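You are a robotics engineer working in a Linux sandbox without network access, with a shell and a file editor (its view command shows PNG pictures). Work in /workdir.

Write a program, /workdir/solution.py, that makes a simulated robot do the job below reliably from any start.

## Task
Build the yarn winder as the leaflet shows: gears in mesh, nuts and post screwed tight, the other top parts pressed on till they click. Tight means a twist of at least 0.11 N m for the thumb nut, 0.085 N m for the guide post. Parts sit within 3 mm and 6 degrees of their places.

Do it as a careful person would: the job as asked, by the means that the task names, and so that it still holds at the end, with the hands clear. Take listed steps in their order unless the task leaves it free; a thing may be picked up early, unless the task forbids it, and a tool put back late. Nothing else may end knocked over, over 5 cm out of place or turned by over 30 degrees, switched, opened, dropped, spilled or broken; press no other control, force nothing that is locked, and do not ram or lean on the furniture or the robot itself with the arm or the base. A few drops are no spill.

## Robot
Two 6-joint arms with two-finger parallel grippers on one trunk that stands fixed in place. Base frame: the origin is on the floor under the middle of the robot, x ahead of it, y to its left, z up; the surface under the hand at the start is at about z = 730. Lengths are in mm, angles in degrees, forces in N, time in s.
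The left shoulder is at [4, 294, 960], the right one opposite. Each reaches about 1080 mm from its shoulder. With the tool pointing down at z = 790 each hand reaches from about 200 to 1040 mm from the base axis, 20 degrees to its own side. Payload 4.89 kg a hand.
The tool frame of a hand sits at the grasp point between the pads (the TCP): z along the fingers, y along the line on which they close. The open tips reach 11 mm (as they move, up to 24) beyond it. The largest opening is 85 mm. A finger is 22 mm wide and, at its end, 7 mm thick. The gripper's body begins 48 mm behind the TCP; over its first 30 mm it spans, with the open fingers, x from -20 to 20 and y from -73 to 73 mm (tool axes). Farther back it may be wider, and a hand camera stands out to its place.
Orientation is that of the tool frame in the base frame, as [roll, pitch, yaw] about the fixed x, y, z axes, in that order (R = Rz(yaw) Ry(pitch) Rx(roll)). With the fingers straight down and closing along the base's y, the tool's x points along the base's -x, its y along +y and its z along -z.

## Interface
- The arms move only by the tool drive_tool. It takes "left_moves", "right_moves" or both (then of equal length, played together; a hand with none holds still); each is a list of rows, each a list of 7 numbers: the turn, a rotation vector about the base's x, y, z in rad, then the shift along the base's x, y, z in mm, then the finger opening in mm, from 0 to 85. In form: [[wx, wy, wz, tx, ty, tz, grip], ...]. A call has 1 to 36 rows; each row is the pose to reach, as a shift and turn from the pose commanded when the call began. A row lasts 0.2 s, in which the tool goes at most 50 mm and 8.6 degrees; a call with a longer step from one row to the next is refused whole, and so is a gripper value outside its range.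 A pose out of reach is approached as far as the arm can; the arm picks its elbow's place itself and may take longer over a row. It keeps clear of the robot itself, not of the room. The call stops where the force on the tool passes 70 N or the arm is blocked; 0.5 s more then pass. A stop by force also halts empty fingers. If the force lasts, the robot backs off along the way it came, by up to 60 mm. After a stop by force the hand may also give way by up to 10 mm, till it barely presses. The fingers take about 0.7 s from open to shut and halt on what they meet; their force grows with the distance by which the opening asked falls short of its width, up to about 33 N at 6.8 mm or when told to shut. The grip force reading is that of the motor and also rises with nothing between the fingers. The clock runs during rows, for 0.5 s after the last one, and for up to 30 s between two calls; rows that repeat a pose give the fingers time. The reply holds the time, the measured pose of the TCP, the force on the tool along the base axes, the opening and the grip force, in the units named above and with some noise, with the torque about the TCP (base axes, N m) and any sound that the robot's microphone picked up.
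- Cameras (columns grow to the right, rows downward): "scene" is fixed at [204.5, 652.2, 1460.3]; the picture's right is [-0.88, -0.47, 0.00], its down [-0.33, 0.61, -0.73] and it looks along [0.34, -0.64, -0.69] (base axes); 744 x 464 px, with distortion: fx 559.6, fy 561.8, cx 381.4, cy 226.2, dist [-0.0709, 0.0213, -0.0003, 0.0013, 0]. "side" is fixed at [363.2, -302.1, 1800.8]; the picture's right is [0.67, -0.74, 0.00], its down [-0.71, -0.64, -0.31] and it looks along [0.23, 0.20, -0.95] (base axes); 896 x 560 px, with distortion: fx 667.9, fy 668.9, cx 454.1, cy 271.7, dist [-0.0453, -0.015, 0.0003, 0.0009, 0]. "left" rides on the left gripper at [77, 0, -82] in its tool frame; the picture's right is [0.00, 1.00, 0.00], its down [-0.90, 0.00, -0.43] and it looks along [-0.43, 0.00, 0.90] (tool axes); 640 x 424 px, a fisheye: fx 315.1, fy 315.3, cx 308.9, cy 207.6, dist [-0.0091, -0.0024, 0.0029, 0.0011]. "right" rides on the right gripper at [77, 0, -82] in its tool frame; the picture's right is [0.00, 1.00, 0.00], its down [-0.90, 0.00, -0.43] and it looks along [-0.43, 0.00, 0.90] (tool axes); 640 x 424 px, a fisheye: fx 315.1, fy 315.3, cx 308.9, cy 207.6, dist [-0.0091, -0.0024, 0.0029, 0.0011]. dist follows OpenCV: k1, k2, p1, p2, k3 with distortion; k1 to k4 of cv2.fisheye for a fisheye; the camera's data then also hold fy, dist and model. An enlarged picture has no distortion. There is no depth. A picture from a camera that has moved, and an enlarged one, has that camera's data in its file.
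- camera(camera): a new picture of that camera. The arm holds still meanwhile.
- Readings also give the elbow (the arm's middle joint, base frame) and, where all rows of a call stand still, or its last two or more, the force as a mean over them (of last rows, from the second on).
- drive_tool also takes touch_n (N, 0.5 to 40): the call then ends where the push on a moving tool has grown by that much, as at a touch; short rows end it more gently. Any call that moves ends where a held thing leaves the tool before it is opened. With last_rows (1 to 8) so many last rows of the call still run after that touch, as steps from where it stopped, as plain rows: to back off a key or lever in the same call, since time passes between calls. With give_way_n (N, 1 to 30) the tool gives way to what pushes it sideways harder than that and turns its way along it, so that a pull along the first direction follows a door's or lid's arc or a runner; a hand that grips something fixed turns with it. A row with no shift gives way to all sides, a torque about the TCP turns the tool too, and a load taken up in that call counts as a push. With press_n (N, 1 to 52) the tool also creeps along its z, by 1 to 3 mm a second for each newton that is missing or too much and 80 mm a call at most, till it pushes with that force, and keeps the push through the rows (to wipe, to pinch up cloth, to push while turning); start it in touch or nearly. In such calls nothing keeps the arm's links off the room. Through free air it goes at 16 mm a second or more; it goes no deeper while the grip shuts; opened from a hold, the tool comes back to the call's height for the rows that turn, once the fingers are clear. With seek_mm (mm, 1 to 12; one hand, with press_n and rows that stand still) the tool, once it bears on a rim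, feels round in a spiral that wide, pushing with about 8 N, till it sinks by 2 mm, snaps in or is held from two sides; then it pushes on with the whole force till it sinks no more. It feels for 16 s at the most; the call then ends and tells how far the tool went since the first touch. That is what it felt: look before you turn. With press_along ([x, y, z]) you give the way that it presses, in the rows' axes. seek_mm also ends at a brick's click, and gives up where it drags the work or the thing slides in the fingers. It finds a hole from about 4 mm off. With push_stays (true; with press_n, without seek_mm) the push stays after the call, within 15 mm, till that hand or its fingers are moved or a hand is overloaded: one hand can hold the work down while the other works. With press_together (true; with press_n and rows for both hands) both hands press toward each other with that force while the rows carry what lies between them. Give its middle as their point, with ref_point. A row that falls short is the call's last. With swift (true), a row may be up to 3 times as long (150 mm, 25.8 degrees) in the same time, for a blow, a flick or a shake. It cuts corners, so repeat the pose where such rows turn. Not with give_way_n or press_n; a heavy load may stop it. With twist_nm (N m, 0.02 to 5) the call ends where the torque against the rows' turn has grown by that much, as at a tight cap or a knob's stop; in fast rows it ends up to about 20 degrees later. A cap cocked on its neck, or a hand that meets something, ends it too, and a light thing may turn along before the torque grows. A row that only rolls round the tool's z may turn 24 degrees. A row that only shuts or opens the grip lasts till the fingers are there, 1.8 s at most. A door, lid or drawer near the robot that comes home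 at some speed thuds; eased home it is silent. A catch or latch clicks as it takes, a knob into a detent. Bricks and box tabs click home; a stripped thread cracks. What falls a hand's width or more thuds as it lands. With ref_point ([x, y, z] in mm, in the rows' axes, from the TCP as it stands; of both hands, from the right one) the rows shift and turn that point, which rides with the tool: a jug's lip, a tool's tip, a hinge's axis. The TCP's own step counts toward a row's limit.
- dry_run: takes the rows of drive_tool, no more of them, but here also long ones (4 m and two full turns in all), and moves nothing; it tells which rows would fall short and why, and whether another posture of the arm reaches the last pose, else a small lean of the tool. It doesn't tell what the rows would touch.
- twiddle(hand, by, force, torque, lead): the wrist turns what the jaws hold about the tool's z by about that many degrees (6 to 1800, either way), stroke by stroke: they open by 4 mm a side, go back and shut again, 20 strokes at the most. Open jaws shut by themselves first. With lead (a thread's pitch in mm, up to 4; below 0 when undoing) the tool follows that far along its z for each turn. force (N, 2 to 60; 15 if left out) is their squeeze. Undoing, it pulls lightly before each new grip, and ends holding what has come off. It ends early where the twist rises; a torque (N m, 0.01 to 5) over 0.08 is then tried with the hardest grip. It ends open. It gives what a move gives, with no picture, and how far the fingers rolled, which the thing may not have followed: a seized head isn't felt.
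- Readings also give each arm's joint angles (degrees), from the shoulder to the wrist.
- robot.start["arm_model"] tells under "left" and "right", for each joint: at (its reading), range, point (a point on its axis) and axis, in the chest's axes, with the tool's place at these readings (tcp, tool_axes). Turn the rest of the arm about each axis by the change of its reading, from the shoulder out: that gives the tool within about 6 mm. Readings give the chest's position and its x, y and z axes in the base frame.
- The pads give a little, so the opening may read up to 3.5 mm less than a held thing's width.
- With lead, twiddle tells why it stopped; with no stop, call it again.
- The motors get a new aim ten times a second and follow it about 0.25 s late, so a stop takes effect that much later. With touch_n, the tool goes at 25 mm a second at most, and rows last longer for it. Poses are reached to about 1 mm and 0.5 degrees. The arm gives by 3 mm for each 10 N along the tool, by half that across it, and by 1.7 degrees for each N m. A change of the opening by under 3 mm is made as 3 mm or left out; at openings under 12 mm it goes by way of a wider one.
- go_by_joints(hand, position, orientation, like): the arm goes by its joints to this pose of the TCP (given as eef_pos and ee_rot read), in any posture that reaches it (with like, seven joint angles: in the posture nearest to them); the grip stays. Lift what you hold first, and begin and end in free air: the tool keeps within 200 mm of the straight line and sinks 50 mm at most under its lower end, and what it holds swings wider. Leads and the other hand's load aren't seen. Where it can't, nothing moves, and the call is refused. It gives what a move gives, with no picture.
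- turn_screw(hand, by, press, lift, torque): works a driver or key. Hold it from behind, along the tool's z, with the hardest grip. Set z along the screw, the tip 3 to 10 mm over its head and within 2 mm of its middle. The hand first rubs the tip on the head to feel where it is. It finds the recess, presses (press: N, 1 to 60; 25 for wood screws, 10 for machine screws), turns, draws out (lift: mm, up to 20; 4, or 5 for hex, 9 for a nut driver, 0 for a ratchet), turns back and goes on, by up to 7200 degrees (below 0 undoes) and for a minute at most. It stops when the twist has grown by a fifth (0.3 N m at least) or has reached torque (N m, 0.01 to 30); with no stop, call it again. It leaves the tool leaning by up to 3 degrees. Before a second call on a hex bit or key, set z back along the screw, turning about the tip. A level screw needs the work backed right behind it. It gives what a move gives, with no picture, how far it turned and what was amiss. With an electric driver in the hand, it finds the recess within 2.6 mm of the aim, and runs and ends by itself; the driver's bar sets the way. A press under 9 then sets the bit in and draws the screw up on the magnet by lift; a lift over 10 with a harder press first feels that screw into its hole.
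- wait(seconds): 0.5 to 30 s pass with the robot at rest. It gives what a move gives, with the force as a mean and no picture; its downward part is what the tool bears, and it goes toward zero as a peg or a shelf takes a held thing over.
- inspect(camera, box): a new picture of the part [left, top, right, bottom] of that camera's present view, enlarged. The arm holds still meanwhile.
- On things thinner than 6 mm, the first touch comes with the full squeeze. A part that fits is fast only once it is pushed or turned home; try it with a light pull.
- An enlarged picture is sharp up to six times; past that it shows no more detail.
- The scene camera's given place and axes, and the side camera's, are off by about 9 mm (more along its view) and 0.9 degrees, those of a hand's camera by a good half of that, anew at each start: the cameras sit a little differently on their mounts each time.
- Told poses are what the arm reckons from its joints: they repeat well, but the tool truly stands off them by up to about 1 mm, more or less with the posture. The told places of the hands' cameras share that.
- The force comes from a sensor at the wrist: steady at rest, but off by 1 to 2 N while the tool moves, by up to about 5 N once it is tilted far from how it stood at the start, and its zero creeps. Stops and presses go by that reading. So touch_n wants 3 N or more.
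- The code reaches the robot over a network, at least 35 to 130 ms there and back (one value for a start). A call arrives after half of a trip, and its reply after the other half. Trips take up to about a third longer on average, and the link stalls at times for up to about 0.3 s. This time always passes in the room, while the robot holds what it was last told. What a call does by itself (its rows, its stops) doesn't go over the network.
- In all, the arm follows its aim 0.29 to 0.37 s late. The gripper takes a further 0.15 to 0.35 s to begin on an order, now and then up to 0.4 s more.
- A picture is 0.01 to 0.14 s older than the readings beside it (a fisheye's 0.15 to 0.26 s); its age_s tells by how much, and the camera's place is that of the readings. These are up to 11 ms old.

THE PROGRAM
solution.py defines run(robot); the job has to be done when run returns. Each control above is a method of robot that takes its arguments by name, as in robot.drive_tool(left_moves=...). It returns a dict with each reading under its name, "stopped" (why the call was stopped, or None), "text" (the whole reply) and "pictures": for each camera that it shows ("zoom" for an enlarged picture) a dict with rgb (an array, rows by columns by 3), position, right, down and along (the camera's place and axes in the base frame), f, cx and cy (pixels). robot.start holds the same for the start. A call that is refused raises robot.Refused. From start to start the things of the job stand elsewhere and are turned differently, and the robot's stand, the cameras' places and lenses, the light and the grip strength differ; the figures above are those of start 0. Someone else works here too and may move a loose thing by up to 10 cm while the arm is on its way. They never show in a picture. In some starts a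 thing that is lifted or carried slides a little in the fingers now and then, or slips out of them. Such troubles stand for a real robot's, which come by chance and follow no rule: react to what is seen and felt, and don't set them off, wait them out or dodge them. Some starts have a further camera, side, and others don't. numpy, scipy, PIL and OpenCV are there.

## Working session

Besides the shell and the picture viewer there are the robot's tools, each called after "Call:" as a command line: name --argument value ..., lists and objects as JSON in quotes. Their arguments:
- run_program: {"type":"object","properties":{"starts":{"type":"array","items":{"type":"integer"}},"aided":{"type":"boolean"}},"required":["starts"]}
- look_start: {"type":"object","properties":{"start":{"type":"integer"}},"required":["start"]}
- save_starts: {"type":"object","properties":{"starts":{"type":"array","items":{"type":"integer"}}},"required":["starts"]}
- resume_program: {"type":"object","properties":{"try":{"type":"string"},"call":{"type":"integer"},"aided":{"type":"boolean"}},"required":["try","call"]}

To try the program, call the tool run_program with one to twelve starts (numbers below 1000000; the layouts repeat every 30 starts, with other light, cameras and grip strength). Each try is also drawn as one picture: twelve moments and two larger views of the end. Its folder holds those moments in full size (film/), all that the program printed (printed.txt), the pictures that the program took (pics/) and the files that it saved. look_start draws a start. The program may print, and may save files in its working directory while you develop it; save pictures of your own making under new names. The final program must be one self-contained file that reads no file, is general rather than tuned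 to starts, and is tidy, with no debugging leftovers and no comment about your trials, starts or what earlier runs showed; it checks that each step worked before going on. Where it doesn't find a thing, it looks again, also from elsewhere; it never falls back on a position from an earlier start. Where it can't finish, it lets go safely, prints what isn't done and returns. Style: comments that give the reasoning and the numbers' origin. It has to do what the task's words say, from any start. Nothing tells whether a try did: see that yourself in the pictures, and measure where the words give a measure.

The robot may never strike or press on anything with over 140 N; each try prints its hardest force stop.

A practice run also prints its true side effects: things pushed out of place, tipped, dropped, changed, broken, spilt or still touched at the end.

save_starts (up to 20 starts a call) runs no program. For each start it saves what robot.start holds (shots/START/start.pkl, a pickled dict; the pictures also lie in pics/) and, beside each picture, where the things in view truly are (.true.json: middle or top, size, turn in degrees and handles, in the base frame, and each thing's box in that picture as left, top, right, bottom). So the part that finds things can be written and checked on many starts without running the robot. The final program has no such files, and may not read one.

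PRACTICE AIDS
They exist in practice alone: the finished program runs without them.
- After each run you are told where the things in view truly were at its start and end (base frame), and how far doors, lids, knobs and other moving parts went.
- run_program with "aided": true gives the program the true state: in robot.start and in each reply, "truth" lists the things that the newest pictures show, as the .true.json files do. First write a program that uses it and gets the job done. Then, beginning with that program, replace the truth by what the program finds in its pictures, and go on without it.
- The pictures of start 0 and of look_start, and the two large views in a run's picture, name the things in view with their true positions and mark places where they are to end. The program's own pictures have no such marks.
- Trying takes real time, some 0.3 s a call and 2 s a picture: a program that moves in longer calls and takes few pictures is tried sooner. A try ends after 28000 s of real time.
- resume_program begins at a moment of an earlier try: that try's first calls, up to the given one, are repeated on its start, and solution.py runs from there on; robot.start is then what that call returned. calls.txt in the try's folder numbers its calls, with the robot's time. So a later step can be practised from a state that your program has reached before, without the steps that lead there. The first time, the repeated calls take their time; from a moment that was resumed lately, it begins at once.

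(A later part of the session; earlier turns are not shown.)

```bash
cd /workdir && cat dev/src/30_vision.py dev/src/40_arm.py
```

```text
# ---------------------------------------------------------------------------------------------
# Seeing: a known shape is placed so that its contour falls on the edges in a picture.
# ---------------------------------------------------------------------------------------------
def log_colour(rgb):
    """Brightness, redness and blueness as logarithms, so that light and colour cast only add."""
    r, g, b = np.moveaxis(np.log(np.asarray(rgb, np.float32) + 12), -1, 0)
    return np.stack([(r + g + b) / 3, r - g, b - g], -1)


def sample(image, uv):
    flat = uv.reshape(len(uv), -1, 2).astype(np.float32)
    out = cv2.remap(image, flat[..., 0], flat[..., 1], cv2.INTER_LINEAR,
                    borderMode=cv2.BORDER_REPLICATE)
    return out.reshape(uv.shape[:-1] + image.shape[2:])


class View:
    """A picture of a hand's camera, with the tool's pose and opening when it was taken."""

    def __init__(self, picture, tool, mount, opening):
        self.pic, self.tool, self.opening = picture, tool, opening
        self.cam = tool @ mount
        self.fisheye = picture.get("model") == "fisheye"
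        self.size = np.array(picture["rgb"].shape[1::-1])
        self.colour = log_colour(picture["rgb"])
        # Shadows change the brightness but hardly the hue, so hue counts double for edges.
        self.edges = self.colour * np.float32([1, 2, 2])

    def project(self, points):
        pic = self.pic
        local = (np.asarray(points, float) - self.cam.p) @ self.cam.R
        xy, depth = local[..., :2], local[..., 2:]
        if self.fisheye:
            angle = np.arctan2(np.linalg.norm(xy, axis=-1, keepdims=True), depth)
            xy = unit(xy) * angle * np.polyval([*pic["dist"][::-1], 1], angle ** 2)
        else:
            xy = xy / np.maximum(depth, 1.0)
        return xy * [pic["f"], pic.get("fy", pic["f"])] + [pic["cx"], pic["cy"]]

    def ray(self, uv):
        pic = self.pic
        xy = (np.asarray(uv, float) - [pic["cx"], pic["cy"]]) / [pic["f"], pic.get("fy", pic["f"])]
        radius = np.linalg.norm(xy, axis=-1, keepdims=True)
        angle = np.arctan(radius)
        if self.fisheye:
            angle = radius / np.polyval([*pic["dist"][::-1], 1], radius ** 2)
        return np.concatenate([unit(xy) * np.sin(angle), np.cos(angle)], -1) @ self.cam.R.T

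    def on_plane(self, uv, height):
        ray = self.ray(uv)
        return self.cam.p + ray * (height - self.cam.p[2]) / np.minimum(ray[..., 2:], -1e-3)

    def px_per_mm(self, point):
        side = unit(np.cross(point - self.cam.p, self.cam.R[:, 1]))
        return float(np.linalg.norm(self.project(point + side) - self.project(point)))

    def shows(self, points, margin=1.0):
        """Which points are inside the picture and not behind the hand's own fingers."""
        uv = self.project(points)
        inside = ((uv > 3) & (uv < self.size - 4)).all(-1)
        inside &= unit(points - self.cam.p) @ self.cam.axis > 0.5   # the image circle ends at 60 degrees
        tip, half = fingertip(self.opening), self.opening / 2
        hand = [block(self.tool, [-20, -45, -103], [20, 45, -48])]
        for pose in (self.tool, self.tool @ Pose([0, 0, 0], turn(Z, 180))):
            hand += [block(pose, [-11, half, tip - 45], [11, half + 13, tip]),
                     block(pose, [-20, half, -100], [20, half + 38, tip - 42])]
        return inside & ~behind(points, self.cam.p, hand, margin)

    def contour(self, shape, pose, hidden=()):
        """The shape's contour clear of the `hidden` blocks: its points, their pixels and normals."""
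        points, tangents = shape.contour(pose.inv() @ self.cam.p)
        world = pose @ points
        keep = self.shows(world) & ~behind(world, self.cam.p, hidden, 0.0)
        uv = self.project(world[keep])
        along = unit(self.project(world[keep] + 0.05 * tangents[keep] @ pose.R.T) - uv)
        return points[keep], uv, along[:, ::-1] * [1, -1]


EDGE = 0.03         # a step in log colour per pixel that counts as half an edge; grain is far less


def search(view, shape, poses, reach, grain=1.0, hidden=()):
    """Slide each pose up to `reach` over its level plane; gives (score, pose), best first.

    `grain` is the pixel size in mm to which the picture is reduced for this."""
    scale = view.px_per_mm(poses[0].p)
    shrink = min(1.0, 1 / (scale * grain))
    image = cv2.resize(view.edges, None, fx=shrink, fy=shrink, interpolation=cv2.INTER_AREA)
    image = cv2.GaussianBlur(image, (0, 0), 0.7)
    n = int(np.ceil(reach * scale * shrink))
    outlines = [view.contour(shape, pose, hidden)[1:] for pose in poses]
    pixels = [np.rint((uv + 0.5) * shrink - 0.5).astype(int) for uv, _ in outlines]
    if min(len(px) for px in pixels) < 12:
        return [(0.0, poses[0])]
    low, high = np.vstack(pixels).min(0) - n, np.vstack(pixels).max(0) + n + 1
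    image = np.pad(image, ((n + 2, n + 2), (n + 2, n + 2), (0, 0)), "edge")
    gy, gx = np.gradient(image[low[1] + n + 2:high[1] + n + 2, low[0] + n + 2:high[0] + n + 2],
                         axis=(0, 1))
    across = np.array([np.linalg.norm(gx * np.cos(a) + gy * np.sin(a), axis=-1)
                       for a in np.arange(12) * np.pi / 12])
    # An edge counts for the direction that it has, and not for the one across it.
    maps = np.maximum(across - np.roll(across, 6, 0), 0) / (across.max(0) + 2 * EDGE)
    found = []
    for pose, px, (_, normal) in zip(poses, pixels, outlines):
        kinds = np.rint(np.arctan2(normal[:, 1], normal[:, 0]) * 12 / np.pi).astype(int) % 12
        total = sum(maps[k, v - n:v + n + 1, u - n:u + n + 1] for k, (u, v) in zip(kinds, px - low))
        dv, du = np.unravel_index(total.argmax(), total.shape)
        middle = pose @ shape.middle
        moved = view.on_plane(view.project(middle) + np.array([du - n, dv - n]) / shrink, middle[2])
        found.append((float(total.max()) / len(px), pose + (moved - middle)))
    return sorted(found, key=lambda item: -item[0])


def refine(view, shape, pose, freedom, reach=1.5, hidden=()):
    """Least-squares fit of a nearly right pose; gives it and the share of contour that has edges.

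    Each row of `freedom` is a motion (shift in mm, turn in rad about the shape's middle) by
    which the pose is uncertain."""
    freedom = np.asarray(freedom, float)
    start, middle = pose, pose @ shape.middle

    def posed(amounts):
        motion = amounts @ freedom
        return start.turned(spin(motion[3:]), middle) + motion[:3]

    scale = view.px_per_mm(middle)
    image = cv2.GaussianBlur(view.edges, (0, 0), 0.8)
    amounts, support = np.zeros(len(freedom)), 0.0
    finest = max(1.0, 0.15 * scale)
    for width in np.geomspace(max(reach * scale, 1.5 * finest), finest, 6):
        pose = posed(amounts)
        points, uv, normal = view.contour(shape, pose, hidden)
        if len(points) < 12:
            return start, 0.0
        steps = np.arange(-np.ceil(2 * width) - 2, np.ceil(2 * width) + 2.1, 0.5)
        along = normal[:, None, None, ::-1] * [1, -1] * np.linspace(-2, 2, 5)[:, None]
        strip = sample(image, uv[:, None, None] + normal[:, None, None] * steps[:, None, None] + along)
        strip = strip.mean(2)
        slope = np.linalg.norm(strip[:, 2:] - strip[:, :-2], axis=-1)
        before, here, after = slope[:, :-2], slope[:, 1:-1], slope[:, 2:]
        offset = steps[2:-2] + 0.25 * (before - after) / np.minimum(before - 2 * here + after, -1e-6)
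        # Every edge near a contour point pulls on it, by its strength and nearness.
        strength = ((here > before) & (here >= after)) * here ** 2 / (here ** 2 + EDGE ** 2)
        rates = np.stack([((view.project(posed(amounts + 0.01 * e) @ points) - uv) * normal).sum(1)
                          for e in np.eye(len(freedom))], 1) * 100
        # The errors of neighbouring points go together: a contour is worth about ten measurements.
        change, prior = np.zeros(len(freedom)), len(points) / 10 * max(0.15 * scale, 0.3, width / 3) ** 2
        for _ in range(8):
            near = np.exp(-np.minimum(((offset - (rates @ change)[:, None]) / width) ** 2, 50))
            weight = strength * near
            pull = (weight * np.where(strength > 0, offset, 0)).sum(1)
            change = np.linalg.solve(rates.T @ (rates * weight.sum(1)[:, None]) + prior * np.eye(len(change)),
                                     rates.T @ pull - prior * amounts)
        amounts = amounts + change
        support = float(weight.max(1).mean())
    return posed(amounts), support


def motions(shifts=(), turns=()):
    """Rows for refine: shifts as vectors in mm, turns as vectors in degrees."""
    return [[*s, 0, 0, 0] for s in shifts] + [[0, 0, 0, *np.radians(t)] for t in turns]


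# ---------------------------------------------------------------------------------------------
# Reach and clearance
# ---------------------------------------------------------------------------------------------
# Link lengths as robot.start["arm_model"] gives them; the left arm mirrors the right one.
SHOULDER, UPPER_ARM, FOREARM, OFFSET, WRIST, HAND = np.array([60.0, 420, 960]), 425, 392, 134, 100, 242


def posture(side, tool):
    """Roll of the last joint, and balls (x, y, z, radius) that cover the arm, for a tool pose.

    None where a joint would be near its limit or the arm near a stretched or flat posture."""
    origin = SHOULDER * [1, side, 1]
    wrist = tool.p - HAND * tool.axis - origin
    if np.hypot(*wrist[:2]) < 200:
        return None
    out = bearing(heading(wrist) + side * np.degrees(np.arcsin(OFFSET / np.hypot(*wrist[:2]))))
    across = np.array([-out[1], out[0], 0])
    link = unit(np.cross(tool.axis, across))
    knuckle = wrist - WRIST * link
    r, h = knuckle @ out, knuckle[2]
    bend = np.arccos(np.clip((r * r + h * h - UPPER_ARM ** 2 - FOREARM ** 2) / (2 * UPPER_ARM * FOREARM), -1, 1))
    lift = np.arctan2(r, h) - np.arctan2(FOREARM * np.sin(bend), UPPER_ARM + FOREARM * np.cos(bend))
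    roll = np.degrees(np.arctan2(np.cross(link, tool.R[:, 0]) @ tool.axis, -link @ tool.R[:, 0]))
    if not 14 < np.degrees(bend) < 152 or abs(tool.axis @ across) > 0.9 or abs(roll) > 170:
        return None
    elbow = UPPER_ARM * (np.sin(lift) * out + np.cos(lift) * Z)
    end = r * out + h * Z
    links = [(wrist + 60 * tool.axis, wrist - 20 * tool.axis, 42, 3), (wrist, knuckle - 20 * link, 43, 4),
             (knuckle, end + side * 15 * across, 46, 5), (end, elbow, 48, 9), (elbow, elbow, 70, 1)]
    return roll, np.vstack([np.c_[origin + np.linspace(a, b, n), np.full(n, radius)]
                            for a, b, radius, n in links])


@functools.lru_cache
def hand_balls(opening):
    """Balls that cover the gripper and its camera, in the tool frame; the tips as bare points."""
    tip, half = fingertip(opening), opening / 2
    balls = []
    for side in (-1, 1):
        for x in (-11, -5.5, 0, 5.5, 11):
            for back, thick in ((0, 7), (6, 13), (14, 13), (22, 13), (30, 13), (38, 13)):
                balls += [(x, side * (half + out), tip - back, 0) for out in (0, thick)]
        # The linkage: from the finger's root out to its knee, and on to the knuckle by the palm.
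        root, knee = np.array([half + 8, tip - 42]), np.array([half + 25, tip - 48])
        knuckle = np.array([55 + half / 5, -64 - half / 2])
        for y, z in np.vstack([np.linspace(root, knee, 3), np.linspace(knee, knuckle, 6)[1:]]):
            balls += [(x, side * y, z, 8) for x in (-10, 10)]
        balls += [(0, side * 10, -66, 20), (0, side * 22, -82, 22)]
    balls += [(0, 0, z, 40) for z in (-120, -145, -170)]
    balls += [(-43, 0, -102, 27), (52, 0, -114, 13), (81, 0, -100, 23)]
    return np.array(balls, float)


def placed(pose, balls):
    return np.c_[pose @ balls[:, :3], balls[:, 3]]


def clearance(balls, blocks):
    """The least distance between any ball and any block."""
    if not len(blocks):
        return np.inf
    blocks = np.asarray(blocks)
    local = np.einsum("kbi,kij->kbj", balls[:, :3] - blocks[:, None, :3], blocks[:, 3:12].reshape(-1, 3, 3))
    over = np.abs(local) - blocks[:, None, 12:15]
    rounded = blocks[:, 15:]
    x, y, z = over[..., 0] + rounded, over[..., 1] + rounded, over[..., 2]
    flat = np.hypot(np.maximum(x, 0), np.maximum(y, 0)) + np.minimum(np.maximum(x, y), 0) - rounded
    gap = np.hypot(np.maximum(flat, 0), np.maximum(z, 0)) + np.minimum(np.maximum(flat, z), 0)
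    return float((gap - balls[:, 3]).min())


def lean_and_yaw(R):
    lean = swing(-Z, R[:, 2])
    return lean, heading((spin(-lean) @ R @ DOWN)[:, 0])


def upright(R):
    """The same tool axes without their lean."""
    return turn(Z, lean_and_yaw(R)[1]) @ DOWN


def glide(side, start, end, shift, degrees):
    """Poses on the straight way between two, at most so far apart, without the first.

    The wrist can't turn endlessly, so the yaw goes the way round that its last joint allows."""
    (lean0, yaw0), (lean1, yaw1) = lean_and_yaw(start.R), lean_and_yaw(end.R)
    yaw = wrap(yaw1 - yaw0)
    ends = posture(side, start), posture(side, end)
    if all(ends):
        yaw += 360 * round((ends[1][0] - ends[0][0] - yaw) / 360)
    n = int(np.ceil(max(1, np.linalg.norm(end.p - start.p) / shift,
                        (abs(yaw) + np.degrees(np.linalg.norm(lean1 - lean0))) / degrees)))
    return [Pose(start.p + t * (end.p - start.p),
                 spin(lean0 + t * (lean1 - lean0)) @ turn(Z, yaw0 + t * yaw) @ DOWN)
            for t in np.arange(1, n + 1) / n]


# ---------------------------------------------------------------------------------------------
# An arm
# ---------------------------------------------------------------------------------------------
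class Setback(Exception):
    """A step went wrong in a way that another attempt may mend."""


class Failure(Exception):
    """The job can't be finished."""


class Arm:
    def __init__(self, robot, name):
        self.robot, self.name, self.side = robot, name, 1 if name == "left" else -1
        self.mount = CAMERA         # where its camera truly sits, once calibrated
        self.base = None            # the winder's base as this arm reckons it
        # Where it waits: high up before its own shoulder, out of the other's way.
        self.park = Pose([380, 400 * self.side, 1080], DOWN)
        self.asked = 85.0           # the opening last asked for
        self.held = None            # the Thing in its jaws,
        self.hold = None            # that thing's pose in the tool frame, and
        self.width = None           # the opening read as they had shut on it
        self.sounds = []
        self.read(robot.start)

    def read(self, reply):
        self.reply = reply
        self.sounds += [reply["heard"]] if reply.get("heard") else []
        angles = reply[self.name + "_ee_rot"]
        self.tool = Pose(reply[self.name + "_eef_pos"],
                         Rotation.from_euler("xyz", angles, degrees=True).as_matrix())
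        self.opening = float(np.clip(reply[self.name + "_gripper_width"], 0, 85))
        return reply

    def call(self, control, **arguments):
        try:
            return self.read(getattr(self.robot, control)(**arguments))
        except self.robot.Refused as refusal:
            raise Setback(f"{control} was refused: {refusal}") from None

    @property
    def table(self):
        return self.base.p[2] - BASE_THICK

    def height_over(self, goal):
        """How much higher than this pose the held part is."""
        return (self.tool @ self.hold).p[2] - goal.p[2]

    def drive(self, poses, **options):
        """One call through these poses, which count from where the tool is measured to be."""
        rows = [[*Rotation.from_matrix(pose.R @ self.tool.R.T).as_rotvec(), *(pose.p - self.tool.p),
                 self.asked] for pose in poses]
        return self.call("drive_tool", **{self.name + "_moves": np.round(rows, 5).tolist()}, **options)

    def move(self, *goals, step=45.0, settle=1, **options):
        """Go through the goals on straight lines; gives why it was stopped, or None."""
        poses = []
        for start, end in zip((self.tool, *goals), goals):
            poses += glide(self.side, start, end, step, 8.0)
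        poses += poses[-1:] * settle
        # A call's turn must stay under half a circle to be written as one rotation vector.
        for first in range(0, len(poses), 20):
            if self.drive(poses[first:first + 20], **options)["stopped"]:
                break
        return self.reply["stopped"]

    def jaws(self, opening):
        self.asked = float(np.clip(opening, 0, 85))
        return self.drive([self.tool] * 2)

    def shut_on(self, width):
        """Grip something this wide as hard as the jaws can; gives whether it is between them.

        The full force takes an order 6.8 mm under the width, and the pads give by up to 3.5 mm."""
        self.jaws(width - 9)
        self.width = self.opening
        return -4.5 < self.opening - width < 2

    def look(self, point=None, radius=None):
        """A whole picture, or one enlarged round a point so that it shows that radius."""
        if point is None:
            picture = self.robot.camera(camera=self.name)["pictures"][self.name]
        else:
            lens = View(self.robot.start["pictures"][self.name], self.tool, self.mount, self.opening)
            half = np.clip(radius * lens.px_per_mm(point), 40, lens.size[1] / 2 - 1)
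            centre = np.clip(lens.project(point), half, lens.size - 1 - half)
            box = [int(v) for v in (*(centre - half), *(centre + half))]
            picture = self.robot.inspect(camera=self.name, box=box)["pictures"]["zoom"]
        # The picture's axes come with more digits than the tool's angles do.
        axes = Rotation.from_matrix(np.column_stack([picture[k] for k in ("right", "down", "along")]))
        return View(picture, Pose(self.tool.p, axes.as_matrix() @ CAMERA.R.T), self.mount, self.opening)


def aimed(point, distance, yaw, pitch=0.0):
    """The tool pose from which the camera has this point in the middle of its picture.

    At pitch 0 the fingers point down; at 25.5 degrees the camera does."""
    R = turn(Z, yaw) @ turn(Y, pitch) @ DOWN
    return Pose(point - R @ (CAMERA.p + distance * CAMERA.axis), R)
```

```bash
cd /workdir && cat dev/src/50_calib.py dev/src/60_survey.py
```

```text
# ---------------------------------------------------------------------------------------------
# The base, and the calibration of a hand's camera on it
# ---------------------------------------------------------------------------------------------
TABLE = 730.0       # about; each arm measures it by the base


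def top_view(view, height, reach=420, grain=2.0):
    """The picture laid onto a level plane: its points, their colours, and which ones it shows."""
    steps = np.arange(-reach, reach, grain)
    centre = view.cam.p + 100 * unit(view.cam.axis * [1, 1, 0])
    x, y = np.meshgrid(centre[0] + steps, centre[1] + steps, indexing="ij")
    points = np.stack([x, y, np.full_like(x, height)], -1)
    return points, sample(view.colour, view.project(points)), view.shows(points, 2)


def table_colour(colour):
    """The table is the one wide green thing: take the middle of the greener half of a view."""
    green = -colour[:, 1] - colour[:, 2]
    calm = np.abs(colour[:, 1] - colour[:, 2]) < 0.3
    return np.median(colour[calm & (green >= np.percentile(green[calm], 50))], axis=0)


def find_base(view):
    """The base's pose from one whole picture, or None: a brown oblong with its four screws."""
    points, colour, seen = top_view(view, TABLE + BASE_THICK)
    hue = colour - table_colour(colour[seen])
    brown = seen & (hue[..., 1] > 0.2) & (hue[..., 1] < 0.9) & (hue[..., 0] < -0.2) & (hue[..., 2] > -0.4)
    brown = cv2.morphologyEx(brown.astype(np.uint8), cv2.MORPH_CLOSE, np.ones((3, 3)))
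    cover = cv2.blur(cv2.morphologyEx(brown, cv2.MORPH_OPEN, np.ones((9, 9))).astype(np.float32), (151, 67))
    if cover.max() < 0.5:
        return None
    middle = points[cover > cover.max() - 0.02].mean(0)
    offset = np.r_[(BASE_LOW + BASE_HIGH) / 2, 0]
    poses = [Pose(middle - turn(Z, yaw) @ offset, turn(Z, yaw)) for yaw in np.arange(-12, 12.1, 1.0)]
    score, pose = search(view, BASE, poses, 30, 2.0)[0]
    return pose if score > 0.2 else None


def solve_mount(views, base):
    """The camera's true mount and the base's pose that best explain the screws in all views.

    Gives them with the scatter that is left, in mm, and the number of screws that were used."""
    def unpack(v):
        return CAMERA @ Pose(v[:3], spin(v[3:6])), Pose(v[6:9], spin(v[9] * Z))

    def misses(v):
        mount, base = unpack(v)
        out = []
        for view, screws, pixels, scale in sightings:
            view.cam = view.tool @ mount
            out.append((view.project(base @ screws) - pixels).ravel() / scale)
        # The data sheet's spread for the mount, 5 mm and half a degree, keeps it in bounds.
        return np.concatenate(out + [v[:3] * 0.2 / 5, v[3:6] * 0.2 / 0.01])

    values = np.r_[np.zeros(6), base.p, np.radians(heading(base.R[:, 0]))]
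    for rough in (True, False):
        mount, base = unpack(values)
        sightings = []
        for view in views:
            view.cam = view.tool @ mount
            guess = base
            if rough:
                # An uncalibrated camera sees the base shifted, turned and at a wrong distance.
                along = unit(base.p - view.cam.p)
                guesses = [search(view, BASE, [Pose(base.p + d * along, turn(Z, a) @ base.R)
                                               for a in (-1, 0, 1)], 25, 1.5)[0] for d in (-8, 0, 8)]
                guess = max(guesses, key=lambda item: item[0])[1]
                guess = refine(view, BASE, guess, motions(5 * np.eye(3), np.eye(3)), 2.5)[0]
            found = []
            for screw in SCREWS[view.shows(guess @ SCREWS, 6)]:
                pose = search(view, SCREW, [Pose(guess @ screw)], 2.5 if rough else 1.5, 0.6)[0][1]
                pose, support = refine(view, SCREW, pose, motions([5 * X, 5 * Y]), 0.6)
                if support > 0.3:
                    found.append((screw, view.project(pose.p)))
            if found:
                sightings.append((view, *map(np.array, zip(*found)), view.px_per_mm(base.p)))
        if not sightings:
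            return mount, base, np.inf, 0
        fit = least_squares(misses, values, x_scale=[1, 1, 1, 0.01, 0.01, 0.01, 1, 1, 1, 0.01],
                            loss="cauchy", f_scale=1.0 if rough else 0.3)
        values = fit.x
    left = np.abs(fit.fun[:-6])
    return (*unpack(values), float(1.48 * np.median(left)), int((left < 0.8).sum() // 2))


# Yaw, pitch, distance and sideways shift of the calibrating views: turns about two axes tell the
# camera's place, near and far its tilt, and the shifts its roll from the base's yaw.
CALIBRATION = [(0, 20, 380, 110), (0, 10, 330, -110), (0, 0, 255, 0), (80, 18, 300, 30), (110, 0, 280, -30),
               (0, -18, 290, 0), (-110, 0, 280, 30), (-80, 18, 300, -30)]


# ---------------------------------------------------------------------------------------------
# Finding what lies on the table
# ---------------------------------------------------------------------------------------------
def find_leaflet(view, base):
    """The leaflet's pose, or None: its board is looked for anywhere behind the base."""
    # Its print has bolder edges than its white rim, so only the loss of the table's green counts.
    _, colour, seen = top_view(view, base.p[2] - BASE_THICK, 250, 5.0)
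    greenness = cv2.GaussianBlur(view.colour - table_colour(colour[seen]), (0, 0), 1.0)[..., 1:].sum(-1)
    view = copy.copy(view)
    view.edges = np.clip(greenness, 0.02, 0.11)[..., None] * np.float32([2, 2, 2])
    poses = [base @ Pose([x, y, -BASE_THICK], turn(Z, yaw))
             for x in (160, 210, 260) for y in range(-90, 181, 30) for yaw in range(-8, 9, 2)]
    score, pose = search(view, LEAFLET, poses, 28, 3.0)[0]
    return refine(view, LEAFLET, pose, motions([9 * X, 9 * Y], [2 * Z]), 8.0)[0] if score > 0.2 else None


def table_edge(views, base, outward, hidden):
    """How far from the base's middle the table ends, along one of the base's axes; 800 at the most."""
    reach, run = np.arange(200, 800, 2.0), np.arange(-300, 301, 6.0)
    points = base @ (reach[:, None, None] * outward + run[:, None] * np.cross(Z, outward) - BASE_THICK * Z)
    steps = []
    for view in views:
        colour = cv2.blur(sample(view.edges, view.project(points)), (5, 1))
        seen = view.shows(points, 2) & ~behind(points, view.cam.p, hidden, 10)
        steps.append(np.where(seen[4:] & seen[:-4], np.linalg.norm(colour[4:] - colour[:-4], axis=-1), -1))
    # The edge is the first line out from the base along which nearly everything changes colour.
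    lines = np.array([np.percentile(row[row >= 0], 25) if (row >= 0).sum() > 30 else 0 for row in np.hstack(steps)])
    return float(reach[2 + np.argmax(lines > 0.07)]) if lines.max() > 0.07 else 800.0


class Spot:
    """A patch of a picture that isn't the table's colour, as it lies on the table."""

    def __init__(self, view, points, colours):
        self.view = view
        (x, y), size, angle = cv2.minAreaRect(points[:, :2].astype(np.float32))
        self.frame, self.size = Pose([x, y, points[0, 2]], turn(Z, angle)), np.array(size) + 2
        self.colour = np.median(colours, axis=0)


def mismatch(colour, kind):
    """How unlike a kind's colour this one is, both less the table's; under 1 is alike."""
    # Glare mixes white into a colour, most of all on brass.
    glare = np.linspace(0, 0.7 if kind is NUT else 0.25, 8)[:, None]
    tints = kind.colour + glare * (np.array([0.5, 0.08, 0.05]) - kind.colour)
    return np.linalg.norm((colour - tints) / [0.55, 0.14, 0.17], axis=1).min()


def find_spots(view, table, hidden, reach=420, grain=2.0):
    """All spots in a picture, apart from what the `hidden` blocks cover."""
    points, colour, seen = top_view(view, table + 8, reach, grain)
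    seen &= ~behind(points, view.cam.p, hidden, 3)
    if seen.sum() < 500:
        return []
    colour = cv2.GaussianBlur(colour - table_colour(colour[seen]), (0, 0), 0.8)
    contrast = colour
    for slack in (1.3, 1.0, 1.0):
        # Sun and shade shift the table between warm and cold, but leave it green.
        greenness, warmth = contrast[..., 1] + contrast[..., 2], contrast[..., 1] - contrast[..., 2]
        odd = seen & ((np.abs(greenness) > 0.07 * slack) | (np.abs(warmth) > 0.24 * slack))
        bare = cv2.erode((seen & ~odd).astype(np.float32), np.ones((3, 3)))
        around = cv2.GaussianBlur(np.dstack([colour * bare[..., None], bare]), (0, 0), 24 / grain)
        contrast = colour - around[..., :3] / (around[..., 3:] + 1e-3)
    odd = cv2.morphologyEx(odd.astype(np.uint8), cv2.MORPH_OPEN, np.ones((2, 2)))
    count, labels = cv2.connectedComponents(cv2.morphologyEx(odd, cv2.MORPH_CLOSE, np.ones((3, 3))))
    patches = (labels == label for label in range(1, count))
    return [Spot(view, points[patch], contrast[patch]) for patch in patches if patch.sum() * grain ** 2 > 50]


def resting(kind, point, lying, step):
    """The poses that a part can have with its middle over a point of the surface that bears it."""
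    if lying:
        tilt, height = kind.rest
        turns = [turn(Z, a) @ turn(Y, tilt) for a in np.arange(0, 180 if kind.even else 360, step)]
    else:
        height = kind.height / 2
        period = 180 if kind is EYE else 360 / kind.shape.teeth if isinstance(kind.shape, Gear) else 0
        turns = [turn(Z, a) for a in np.linspace(0, period, 12 if kind is EYE else 6 if period else 1, False)]
    return [Pose(point + height * Z - R @ kind.shape.middle, R) for R in turns]


def propose(spot, table, kinds, hidden):
    """What a spot may be: (kind, pose) for each kind and way of resting that has its colour and size."""
    view, found = spot.view, []
    grain = max(0.5, 1 / view.px_per_mm(spot.frame.p))
    for kind in (kind for kind in kinds if mismatch(spot.colour, kind) < 1.4):
        for lying in (False, True) if kind.rest else (False,):
            height = kind.rest[1] if lying else kind.height / 2
            point = view.on_plane(view.project(spot.frame.p), table + height) - height * Z
            poses = resting(kind, point, lying, 12)
            # The kind's outline, laid on the spot's plane, has to be about as long as the spot.
            outline = view.on_plane(view.project(poses[0] @ kind.surface), spot.frame.p[2])
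            length = max(cv2.minAreaRect(outline[:, :2].astype(np.float32))[1])
            if 0.4 < spot.size.max() / length < 1.45:
                reach = 5 + max(0.0, length - spot.size.max()) / 2
                found.append((kind, search(view, kind.shape, poses, reach, grain, hidden)[0][1]))
    return found


def likeness(view, kind, pose, hidden):
    """How well a picture bears out a part in this pose, from 0 to 1; None if it doesn't show the place."""
    middle = pose @ kind.shape.middle
    inside = pose @ (kind.surface * [0.7, 0.7, 0.8] + kind.shape.middle / 5)
    shown = view.shows(inside, 2) & ~behind(inside, view.cam.p, hidden, 0)
    if shown.mean() < 0.7:
        return None
    around = np.vstack([circle(max(kind.radius, kind.height / 2) + gap, 0, 5)[0] for gap in (15, 35)]) + middle
    table = table_colour(sample(view.colour, view.project(around[view.shows(around, 2)])))
    colour = np.median(sample(view.colour, view.project(inside[shown])), axis=0) - table
    edges = search(view, kind.shape, [pose], 2.5, max(0.5, 1 / view.px_per_mm(middle)), hidden)[0][0]
    return edges / (1 + 0.3 * mismatch(colour, kind) ** 3)


def find_crank(view, pose, step):
    """The large gear's pose, turned by a multiple of `step` so that its crank pin is where it is seen."""
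    def rating(pin):
        # The pin has edges, and its top is the one bright thing on that circle that isn't red.
        brightness, redness, _ = sample(view.colour, view.project(pin @ circle(1.5, 30, 1)[0])).mean(0)
        return search(view, CRANK_PIN, [pin], 0.4, 0.4)[0][0] + (brightness - redness) / 4

    poses = [pose @ Pose([0, 0, 0], turn(Z, a)) for a in np.arange(0, 360, step)]
    return max(poses, key=lambda gear: rating(gear @ Pose(CRANK)))


def fit_resting(view, kind, point, reach, hidden):
    """The exact pose of a part near a point of the surface that bears it."""
    results = []
    for lying in (False, True) if kind.rest else (False,):
        found = search(view, kind.shape, resting(kind, point, lying, 8), reach, 0.7, hidden)
        # A lying part looks much the same end for end, so the best pose of either way is tried.
        reverse = [item for item in found if item[1].axis @ found[0][1].axis < 0]
        for _, pose in found[:1] + reverse[:1]:
            turns = [5 * Z] if lying or len(found) > 1 else []
            if lying and kind is EYE:
                # Its ring needn't lie level.
                rolled = [(pose @ Pose([0, 0, 0], turn(Z, roll))).turned(turn(Z, yaw), pose @ kind.shape.middle)
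                          for roll in range(-40, 41, 10) for yaw in (-6, -3, 0, 3, 6)]
                pose = search(view, kind.shape, rolled, 4, 0.4, hidden)[0][1]
                turns.append(8 * pose.axis)
            results.append(refine(view, kind.shape, pose, motions([3 * X, 3 * Y, 0.3 * Z], turns), 1.5, hidden))
    pose = max(results, key=lambda item: item[1])[0]
    # The teeth leave the large gear's turn open by multiples of 12 degrees.
    return find_crank(view, pose, 12) if kind is LARGE else pose


def fit_held(view, kind, pose):
    """The pose of a part between the pads, last known as `pose`, and the share of contour seen."""
    x, y, z = view.tool.R.T
    middle = pose @ kind.shape.middle
    twist = [3 * pose.axis] if kind is EYE or isinstance(kind.shape, Gear) else []

    def fitted(poses):
        found = search(view, kind.shape, poses, 2.0, 0.4)[0][1]
        if kind is EYE:
            rolled = [found @ Pose([0, 0, 0], turn(Z, a)) for a in range(-32, 33, 4)]
            found = search(view, kind.shape, rolled, 1.0, 0.3)[0][1]
        return refine(view, kind.shape, found, motions([0.5 * x, 0.5 * y, 0.5 * z], [y] + twist), 0.6)

    # Mostly it sits as it did. Else its weight has drawn it down or swung it about the line between the pads.
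    best, support = fitted([pose])
    rating = support + 0.05
    for drops in ((0, 2, 4), (6, 8, 10, 12)):
        slid, seen = fitted([pose.turned(turn(y, tilt), middle) + -drop * Z
                             for drop in drops for tilt in range(-20, 21, 4)])
        shift = slid @ kind.shape.middle - middle
        # A shift along the line of sight hardly shows, so a flaw of the model can feign it.
        doubt = 0.015 * abs(shift @ unit(middle - view.cam.p))
        print("   same", round(support, 2), "slid", round(seen, 2), (shift @ view.tool.R).round(1), round(doubt, 2))  # dev
        if seen - doubt > rating:
            best, support, rating = slid, seen, seen - doubt
    return best, support


def fit_mounted(view, kind, seated, rise, hidden):
    """The pose of a part on its pin, up to `rise` over its seat, and the share of contour seen."""
    period = 360 / kind.shape.teeth if isinstance(kind.shape, Gear) else 40 if kind is EYE else 0
    poses = [seated @ Pose(height * Z, turn(Z, yaw)) for height in np.arange(-1, rise)
             for yaw in np.unique(period * np.linspace(-0.5, 0.5, 9))]
    # The pin sets the part's place to 0.5 mm, so the slant of the view tells its height.
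    pose = search(view, kind.shape, poses, 0.3, 0.3, hidden)[0][1]
    pose = Pose([*seated.p[:2], pose.p[2]], pose.R)
    return refine(view, kind.shape, pose, motions([0.2 * X, 0.2 * Y, 2 * Z], [3 * Z] if period else []), 0.8, hidden)


def twins(kind, pose):
    """The poses in which a part looks as it does in this one."""
    period = 180 if kind is EYE else 360 / kind.shape.teeth if kind in (SMALL, MIDDLE) else 360
    ends = [pose, pose @ Pose(kind.height * Z, turn(X, 180))] if kind.even else [pose]
    return [end @ Pose([0, 0, 0], turn(Z, a)) for end in ends for a in np.arange(0, 360, period)]


class Thing:
    """One part of the kit."""

    def __init__(self, kind, pose):
        self.kind, self.pose = kind, pose
        self.mounted = False

    @property
    def middle(self):
        return self.pose @ self.kind.shape.middle

    @property
    def upright(self):
        return self.pose.axis[2] > 0.9

    def balls(self):
        points = self.pose @ self.kind.surface
        return np.c_[points, np.zeros(len(points))]

    def blocks(self):
        blocks = [column(self.pose, *cylinder) for cylinder in self.kind.bulk]
        if self.kind is LARGE:
            blocks.append(column(self.pose @ Pose(CRANK), 4, 10, 30))
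        return blocks


class Bench:
    """What is known of the table and the things on it."""

    def __init__(self, base, leaflet, right, near):
        self.base, self.table = base, base.p[2] - BASE_THICK
        self.things, self.strangers = [], []
        self.winder = [block(base, [*BASE_LOW, -BASE_THICK], [*BASE_HIGH, 0])]
        self.pins = [column(base @ Pose(tip * [1, 1, 0]), 4, 0, tip[2])
                     for name, tip in PINS.items() if name != "crank pin"]
        # The leaflet's stand is loose, so it gets 6 mm more all round for the error of its fit.
        wide = BOARD_WIDE / 2 + 6
        self.row = (base.inv() @ leaflet.p)[0]
        rear = self.row + FOOT_DEEP + 10
        self.room = [block(leaflet @ BOARD, [-6, -wide, -6], [40, wide, BOARD_LONG + 6]),
                     block(leaflet, [0, -wide, 0], [FOOT_DEEP + 6, wide, 8]),
                     block(leaflet, [130, -wide, 0], [FOOT_DEEP + 6, wide, 230]),
                     # Beyond the table's right edge and behind the leaflet there may be walls.
                     block(base, [-2000, -2000, -800], [2000, -right, 2000]),
                     block(base, [rear, -2000, -800], [2000, 2000, 2000])]
        self.floor = block(base, [-2000, -2000, -40], [10 - near, 2000, -8])
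        self.limits = np.array([-near, -right]), np.array([rear, 2000])

    def fixed(self):
        """Blocks for the base with all that is on it."""
        mounted = [row for thing in self.things if thing.mounted for row in thing.blocks()]
        return self.winder + self.pins + mounted

    def obstacles(self, *apart):
        loose = [row for thing in self.things if thing not in apart for row in thing.blocks()]
        return self.winder + self.pins + loose + self.room + self.strangers

    def spots(self, view, reach=420):
        return find_spots(view, self.table, self.fixed() + self.room + [self.floor], reach)

    def loose(self, kind):
        return [thing for thing in self.things if thing.kind is kind and not thing.mounted]

    def missing(self, kind):
        return kind.count - sum(thing.kind is kind for thing in self.things)

    def take_stock(self, views):
        """Match the spots in these views with the parts that are still missing; gives the spots."""
        wanted = {kind: self.missing(kind) for kind in KINDS}
        spots = [spot for view in views for spot in self.spots(view)]
        hidden, ranked = self.fixed() + self.room, []
        for spot in spots:
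            for kind, pose in propose(spot, self.table, [kind for kind in KINDS if wanted[kind]], hidden):
                if any(other.kind is kind and np.linalg.norm(other.pose.p - pose.p) < 3 for _, other in ranked):
                    continue
                # One picture can mislead (glare whitens brass, a slant view lays a tall part down).
                scores = [likeness(view, kind, pose, hidden) for view in views if unit(view.cam.p - pose.p)[2] > 0.6]
                scores = [score for score in scores if score is not None]
                # Other kits have like parts, but farther from this base.
                far = max(0.0, np.linalg.norm(pose.p - self.base.p) - 430)
                ranked.append((sum(scores) / (len(scores) + 0.3) - far / 500, Thing(kind, pose)))
        # Large parts come first among equals, as a detail of one can look like a small part.
        for score, thing in sorted(ranked, key=lambda item: -item[0] * item[1].kind.height ** 0.1):
            taken = [row for other in self.things for row in other.blocks()] + self.strangers
            if score > 0.15 and wanted[thing.kind] and clearance(thing.balls(), taken) > 0 \
                    and all(clearance(other.balls(), thing.blocks()) > 0 for other in self.things):
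                self.things.append(thing)
                wanted[thing.kind] -= 1
        return spots

    def note_strangers(self, spots):
        """Keep the spots that are no part of the kit as obstacles."""
        self.strangers = []
        known = [row for thing in self.things for row in thing.blocks()]
        for spot in spots:
            if spot.size.min() > 13 and not behind(spot.frame.p[None], spot.view.cam.p, known, 6)[0]:
                # Strange things are low, but for those in a row with the leaflet: other leaflets.
                tall = (self.base.inv() @ spot.frame.p)[0] > self.row + 20 and spot.size.max() > 90
                self.strangers.append(block(spot.frame, [*(-spot.size / 2), -8], [*(spot.size / 2), 280 if tall else 35]))
```

```bash
cd /workdir && cat dev/src/70_plan.py; cat dev/devrun.py dev/r2.py dev/build.sh dev/resume.sh dev/log.sh dev/rep.py
```

```text
# ---------------------------------------------------------------------------------------------
# Planning: where the hand takes a part, where it sets it down, and the way between
# ---------------------------------------------------------------------------------------------
PAD = 11.0          # half the width of a finger
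SKIM = 1.6          # the fingertips stay this far over the table, whose height is known to 1 mm
BACK = 50.0         # the hand draws back this far from a part that it has set down
HOVER = 65.0        # the hand looks at a part from this far short of it


Way = collections.namedtuple("Way", "about pitch shift endwise", defaults=(0, False))


class Grasp:
    """A hold on a part. The hand is turned `about` the part's axis, pitched off that axis and
    shifted along its own x; `endwise` puts the pads on the two ends of a lying part."""

    def __init__(self, kind, pose, way, slack, table):
        upright, self.way = pose.axis[2] > 0.7, way
        if upright:
            # Turns count from the base's edges, so that some hold runs right along them.
            frame = pose if kind in (LARGE, EYE) else pose @ Pose([0, 0, 0], turn(Z, -heading(pose.R[:, 0])))
            self.width, height = kind.grip
        elif way.endwise:
            frame, self.width, height = pose @ Pose(kind.shape.middle, turn(X, 90)), kind.height, 0
        else:
            # The part's roll about its own axis is of no account.
            frame = Pose(pose.p, turn(Z, heading(pose.axis)) @ turn(Y, angle_between(pose.axis, Z)))
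            height = kind.side
        R = frame.R @ turn(Z, way.about) @ turn(Y, way.pitch) @ DOWN
        tip = frame @ (height * Z) + way.shift * R[:, 0]
        sine, cosine = abs(np.sin(np.radians(way.pitch))), abs(np.cos(np.radians(way.pitch)))
        if not upright and not way.endwise:
            crossing = height + way.shift / (R[:, 0] @ pose.axis)
            self.width = 2 * kind.shape.radius_at(crossing + np.linspace(-PAD, PAD, 23) / sine).max()
        self.opening = min(self.width + slack, 85)
        # How much lower than their middle the slanting fingertips (7 mm thick) end.
        dip = PAD * abs(R[2, 0]) + (self.opening / 2 + 7) * abs(R[2, 1])
        if upright:
            # A slanting pad meets a low part with its lower corner.
            inward = min(1.0, abs(way.pitch) / 50) * PAD * R[:, 0] * np.sign(R[2, 0])
            tip, self.sound = tip + inward * [1, 1, 0] + dip * Z, True
        else:
            # As deep as the table allows, or 8 mm past the axis; the pads must reach past it.
            rise = (tip - frame.p - (tip - frame.p) @ frame.axis * frame.axis)[2]
            depth = min((tip[2] - table - SKIM - dip) / -R[2, 2], 8 + rise / -R[2, 2] + 11 * cosine)
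            tip = tip + depth * R[:, 2]
            self.sound = depth * sine - rise + PAD * cosine > 2.5 and self.width > 15
        self.tool = Pose(tip - fingertip(self.width) * R[:, 2], R)
        self.hold = self.tool.inv() @ pose

    @property
    def hover(self):
        return self.tool + -HOVER * self.tool.axis


class Planner:
    """Collision checks for one arm, with the parts in `apart` taken off the table."""

    def __init__(self, bench, arm, other, *apart):
        self.bench, self.arm, self.table = bench, arm, arm.table
        self.blocks, self.known = np.array(bench.obstacles(*apart)), {}
        # The idle arm is parked by the time that this one comes near.
        self.tall = np.array([*bench.room, column(Pose(other.park.p), 110, -30, 500)])

    def gap(self, tool, opening, load=None):
        """Room left round the hand, its load and the arm; below 0 if the pose can't be had."""
        arm = posture(self.arm.side, tool)
        if arm is None:
            return -np.inf
        hand = placed(tool, hand_balls(round(opening)))
        if (hand[:, 2] - hand[:, 3]).min() < self.table + SKIM - 0.7:
            return -np.inf
        if load is not None:
            hand = np.vstack([hand, placed(tool, load)])
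        links = min(clearance(arm[1], self.blocks), clearance(arm[1], self.tall),
                    (arm[1][:, 2] - arm[1][:, 3]).min() - self.table)
        return min(clearance(hand, self.blocks), links - 5)

    def cost(self, poses, opening):
        """What speaks against working in these poses: little room, a wound-up wrist, a long reach."""
        room = np.inf
        for pose in poses:
            room = min(room, self.gap(pose, opening))
            if room < 1.5:
                return np.inf
        roll = posture(self.arm.side, poses[0])[0]
        reach = np.linalg.norm((poses[0].p - SHOULDER * [1, self.arm.side, 1])[:2])
        return 12 / min(room, 20) + (roll / 140) ** 4 + abs(roll) / 500 + (reach / 900) ** 4

    def grasps(self, kind, pose, ways):
        """The feasible ones of these ways as (cost, grasp), the best first."""
        found = []
        for way in ways:
            for slack, penalty in ((14, 0), (8, 1.5), (5, 4)):
                grasp = Grasp(kind, pose, way, slack, self.table)
                halfway = grasp.tool + -20 * grasp.tool.axis
                cost = self.cost([grasp.tool, halfway, grasp.hover], grasp.opening) if grasp.sound else np.inf
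                if cost < np.inf:
                    found.append((cost + penalty + 8 * abs(grasp.tool.R[2, 1]) + abs(way.shift) / 8, grasp))
                    break
        return sorted(found, key=lambda item: item[0])

    def setting_down(self, grasp, pose):
        """The cost of leaving a part, held so, on the table in this pose."""
        tool = pose @ grasp.hold.inv()
        # Fingertips that reach lower than the part touch first, and it drops the last few mm.
        hand = placed(tool, hand_balls(round(grasp.opening)))
        tool = tool + np.clip(self.table + SKIM - (hand[:, 2] - hand[:, 3]).min(), 1, 7) * Z
        clear = tool + -BACK * tool.axis
        turning = np.linalg.norm(tool.R - grasp.tool.R) / 10
        return self.cost([tool, tool + 25 * Z, clear, clear + 60 * Z], grasp.opening) + turning

    def detours(self, start, goal):
        """Corners of ways to try: the straight one, then ever higher and wider ones, then random ones."""
        yield [goal]
        shoulder, top = SHOULDER * [1, self.arm.side, 1], max(start.p[2], goal.p[2])
        for rise, back in sorted(itertools.product((0, 15, 35, 60, 100, 150, 220), (0, 70, 160, 280)), key=sum):
            lifted = [Pose([*pose.p[:2], top + rise], pose.R) for pose in (start, goal)]
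            drawn = [pose + back * unit((shoulder - pose.p) * [1, 1, 0]) for pose in lifted]
            # At arm's length the hand can only rise as it draws back.
            lifted = [pose if posture(self.arm.side, pose) else None for pose in lifted]
            yield [pose for pose in (lifted[0], *(drawn if back else ()), lifted[1], goal) if pose]
        chance = np.random.default_rng(0)
        for _ in range(120):
            out = [pose + (chance.normal(25 * Z, 25) - chance.uniform(0, 90) * pose.axis) for pose in (start, goal)]
            middle = Pose(chance.normal((start.p + goal.p + shoulder) / 3 + 40 * Z, 70),
                          turn(Z, lean_and_yaw((start, goal)[chance.integers(2)].R)[1]) @ DOWN)
            if all(posture(self.arm.side, pose) for pose in (*out, middle)):
                yield [out[0], middle, out[1], goal]

    def route(self, start, goal, opening, load=None):
        """Corners of the lowest free way to the goal; None if there is none.

        A low way keeps a part's fall short if it slips."""
        ends = [(self.gap(pose, opening, load), pose.p) for pose in (start, goal)]
        # 12 mm of room allow for cut corners; near the ends there needn't be more than they have.
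        for room, growth in ((12, 0.15), (8, 0.05), (4, 0.02)):
            for corners in self.detours(start, goal):
                poses = [pose for a, b in zip([start] + corners, corners)
                         for pose in glide(self.arm.side, a, b, 12, 6)]
                poses = [pose for first in range(7) for pose in poses[first::7]]      # a coarse pass first
                if all(self.gap(pose, opening, load) >= min(room, *(
                        max(gap, -3) - 1 + growth * np.linalg.norm(pose.p - p) for gap, p in ends)) for pose in poses):
                    return corners
        return None

    def free_places(self, near):
        """Bare places on the table in front of the base, the roomy ones near that point first."""
        base, low = self.bench.base, self.bench.limits[0]
        places = [base @ [x, y, -BASE_THICK] for x in np.arange(-125, low[0] + 90, -40) for y in range(-280, 400, 40)]
        rated = []
        for place in places:
            place[2] = self.table
            room = clearance(np.r_[place + 10 * Z, 0][None], self.blocks)
            if room > 55:
                rated.append((np.linalg.norm(place - near) - 4 * min(room, 95), place))
        return [place for _, place in sorted(rated, key=lambda item: item[0])]


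def ways_to_hold(thing, purpose):
    """Lists of ways to "mount" a part, to "stand" it up or just to "shift" it, the plain ones first."""
    kind = thing.kind
    if thing.upright:
        # No finger may come down on the crank pin or on the eye's ring.
        turns = [about for about in range(0, 360, 15) if kind not in (LARGE, EYE)
                 or abs(wrap(about - 90 * (kind is EYE), 180)) <= 45]
        if purpose == "mount":
            return [[Way(about, 0) for about in turns]]
        return [[Way(*way) for way in itertools.product(turns, (0, 14, -14, 26, -26, 38), shifts)]
                for shifts in ([0], [-5, 5])]
    if purpose == "stand":
        # The hand leans 32 degrees to the part's top end and ends 58 degrees the other way, camera
        # uppermost: that shares the quarter turn so that neither camera nor body meets the table.
        return [[Way(180, 58)]]

    def ways(rolls, shifts, endwise=False):
        return [Way(about + roll, sign * pitch, sign * shift, endwise) for about, sign in ((180, 1), (0, -1))
                for roll in rolls for pitch in (90, 76, 104, 62, 118, 50, 130) for shift in shifts]

    ends = kind.side - np.array([3, kind.height - 5])
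    return [ways([0], [0]), ways([11, -11, 20, -20], [0]) + ways([0, 11, -11], [*ends, *-ends])
            + (ways([0, 8, -8], [0, -5, 5], True) if kind.height < 83 else [])]


import pickle,time
_n=[0,0]; _truth=[None]
TN={'spacer':'gear spacer','platter':'yarn platter'}
def TRUTH(kind,pose):
    T=_truth[0]
    if not T: return ''
    T=T['things'] if isinstance(T,dict) else T
    c=pose@(kind.shape.middle+(4*Z if kind is LARGE else 0.5*Z if kind is EYE else 0))
    ts=[t for t in T if t['name']==TN.get(kind.name,kind.name)]
    if not ts: return 'T:none'
    t=min(ts,key=lambda t:np.linalg.norm(t['centre']-c))
    return f"T:{(np.array(t['centre'])-c).round(1)} tilt {t['tilt']}/{angle_between(pose.axis,Z):.0f} yaw {t['yaw']}/{heading(pose.R[:,0]):.0f}"
def HOLD(arm,view,fitted,support):
    pose=view.tool@arm.hold; kind=arm.held.kind
    print("hold",kind.name,round(support,2),((fitted@kind.shape.middle-pose@kind.shape.middle)@arm.tool.R).round(2),np.degrees(Rotation.from_matrix(fitted.R@pose.R.T).as_rotvec()@arm.tool.R).round(1),round(arm.opening,1),TRUTH(kind,fitted),'dbg',_n[0]+1)
    DEBUG(view,kind.shape,fitted)
def DEBUG(view,shape,pose,tag=""):
    im=view.pic['rgb'].copy()
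    for u,v in view.contour(shape,pose)[1]: cv2.circle(im,(int(round(u*8)),int(round(v*8))),8,(255,0,255),-1,cv2.LINE_AA,3)
    _n[0]+=1; cv2.imwrite(f"dbg{_n[0]:03d}{tag}.jpg",im[...,::-1])
    pickle.dump((view.pic,view.tool.p,view.tool.R,view.cam.p,view.cam.R,view.opening,pose.p,pose.R),open(f"dbg{_n[0]:03d}{tag}.pkl","wb"))
def enc(o):
    if isinstance(o,Kind): return ('K',o.name)
    if isinstance(o,(Pose,Thing,Bench)): return ('O',type(o).__name__,{k:enc(v) for k,v in o.__dict__.items()})
    if isinstance(o,list): return [enc(v) for v in o]
    return o
def dec(o):
    if isinstance(o,tuple) and len(o) and isinstance(o[0],str):
        if o[0]=='K': return [k for k in KINDS if k.name==o[1]][0]
        if o[0]=='O':
            c=globals()[o[1]]; x=c.__new__(c); x.__dict__.update({k:dec(v) for k,v in o[2].items()}); return x
    if isinstance(o,list): return [dec(v) for v in o]
    return o
def CHECKPOINT(b,tag):
    arms=[{k:(b.bench.things.index(v) if k=='held' and v else enc(v)) for k,v in a.__dict__.items() if k not in('robot','reply')} for a in b.arms]
    pickle.dump((enc(b.bench),arms),open(f"ck{_n[1]}.pkl","wb")); print("== checkpoint",tag,"call",_n[1],"cpu",round(time.process_time()),flush=True)
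def RESTORE(robot):
    b=Builder(Counted(robot)); _n[1]=CALL
    R=b.arms[0].robot; R.start={'pictures':{n:R.camera(camera=n)['pictures'][n] for n in('left','right')}}
    bench,arms=pickle.loads(CK); b.bench=dec(bench)
    if isinstance(b.bench.pins,dict): b.bench.pins=list(b.bench.pins.values())
    for a,d in zip(b.arms,arms):
        for k,v in d.items():
            if k not in('tool','opening'): setattr(a,k,b.bench.things[v] if k=='held' and v is not None else dec(v))
    return b
def GO_ON(b,last=None):
    for step in STEPS[sum(t.mounted for t in b.bench.things):last]:
        b.persist(b.mount,step); CHECKPOINT(b,step.name)
    b.withdraw()
class Counted:
    def __init__(s,r): s._r=r
    def __getattr__(s,k):
        f=getattr(s._r,k)
        if k in('start','Refused'): return f
        def g(**a):
            _n[1]+=1; r=f(**a)
            if r.get('truth') and k in('camera','inspect'): _truth[0]=r['truth']
            if r.get('heard'): print('   [',_n[1],'heard',r['heard'],']')
            if r.get('stopped') and k=='drive_tool' and not('touch_n' in a or 'press_n' in a) or 'left the tool' in (r.get('stopped') or ''): print('   [',_n[1],'stopped',r['stopped'],r['left_eef_pos'],r['right_eef_pos'],']')
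            return r
        return g
def SHOW(r,tag=""):
    print("##",tag,r["text"].replace("\n"," | ")[:900])
def STATE(a,tag=""):
    r=a.reply; print("##",tag,"t",r["clock"],"p",a.tool.p.round(2),"yaw",round(lean_and_yaw(a.tool.R)[1],1),"lean",np.degrees(lean_and_yaw(a.tool.R)[0]).round(1),"F",r[a.name+"_wrist_force"],"T",r[a.name+"_torque"],"open",a.opening,r[a.name+"_gripper_force"],"stop",r["stopped"])
_run=run
def run(robot): _run(Counted(robot))
def run(robot): GO_ON(RESTORE(robot))
#!/bin/bash
# usage: build.sh [extra files]
cd /workdir; cat dev/src/[0-8]*.py "$@" > solution.py; python3 -m py_compile solution.py
#!/bin/bash
# usage: resume.sh RUN CALL script  : embeds the checkpoint
cd /workdir
python3 - "$@" <<'EOP'
import sys,base64
d=open(f"/workdir/runs/{sys.argv[1]}/ck{sys.argv[2]}.pkl","rb").read()
open("/tmp/ck.py","w").write(f"import base64,io\nCK=base64.b64decode({base64.b64encode(d)!r})\nCALL={sys.argv[2]}\n")
EOP
dev/build.sh dev/devrun.py /tmp/ck.py "$3"
#!/bin/bash
# condensed log
grep -v "^   same" /workdir/runs/$1/printed.txt | sed -E 's/stopped in row [0-9]+ \((left|right) hand\): the force on the tool changed by as much as was asked[^[]*/TOUCH /; s/the twist at the wrist rose to the torque asked for/TIGHT/; s/ +/ /g' | cut -c1-${2:-170}
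def rep(name,*pairs):
    p='/workdir/dev/src/'+name
    s=open(p).read()
    for a,b in zip(pairs[::2],pairs[1::2]):
        if isinstance(a,tuple):
            i=s.index(a[0]); j=s.index(a[1],i) if a[1] else len(s); s=s[:i]+b+s[j:]
        else:
            assert a in s,('missing',a); assert s.count(a)==1,('many',a); s=s.replace(a,b)
    open(p,'w').write(s)
```

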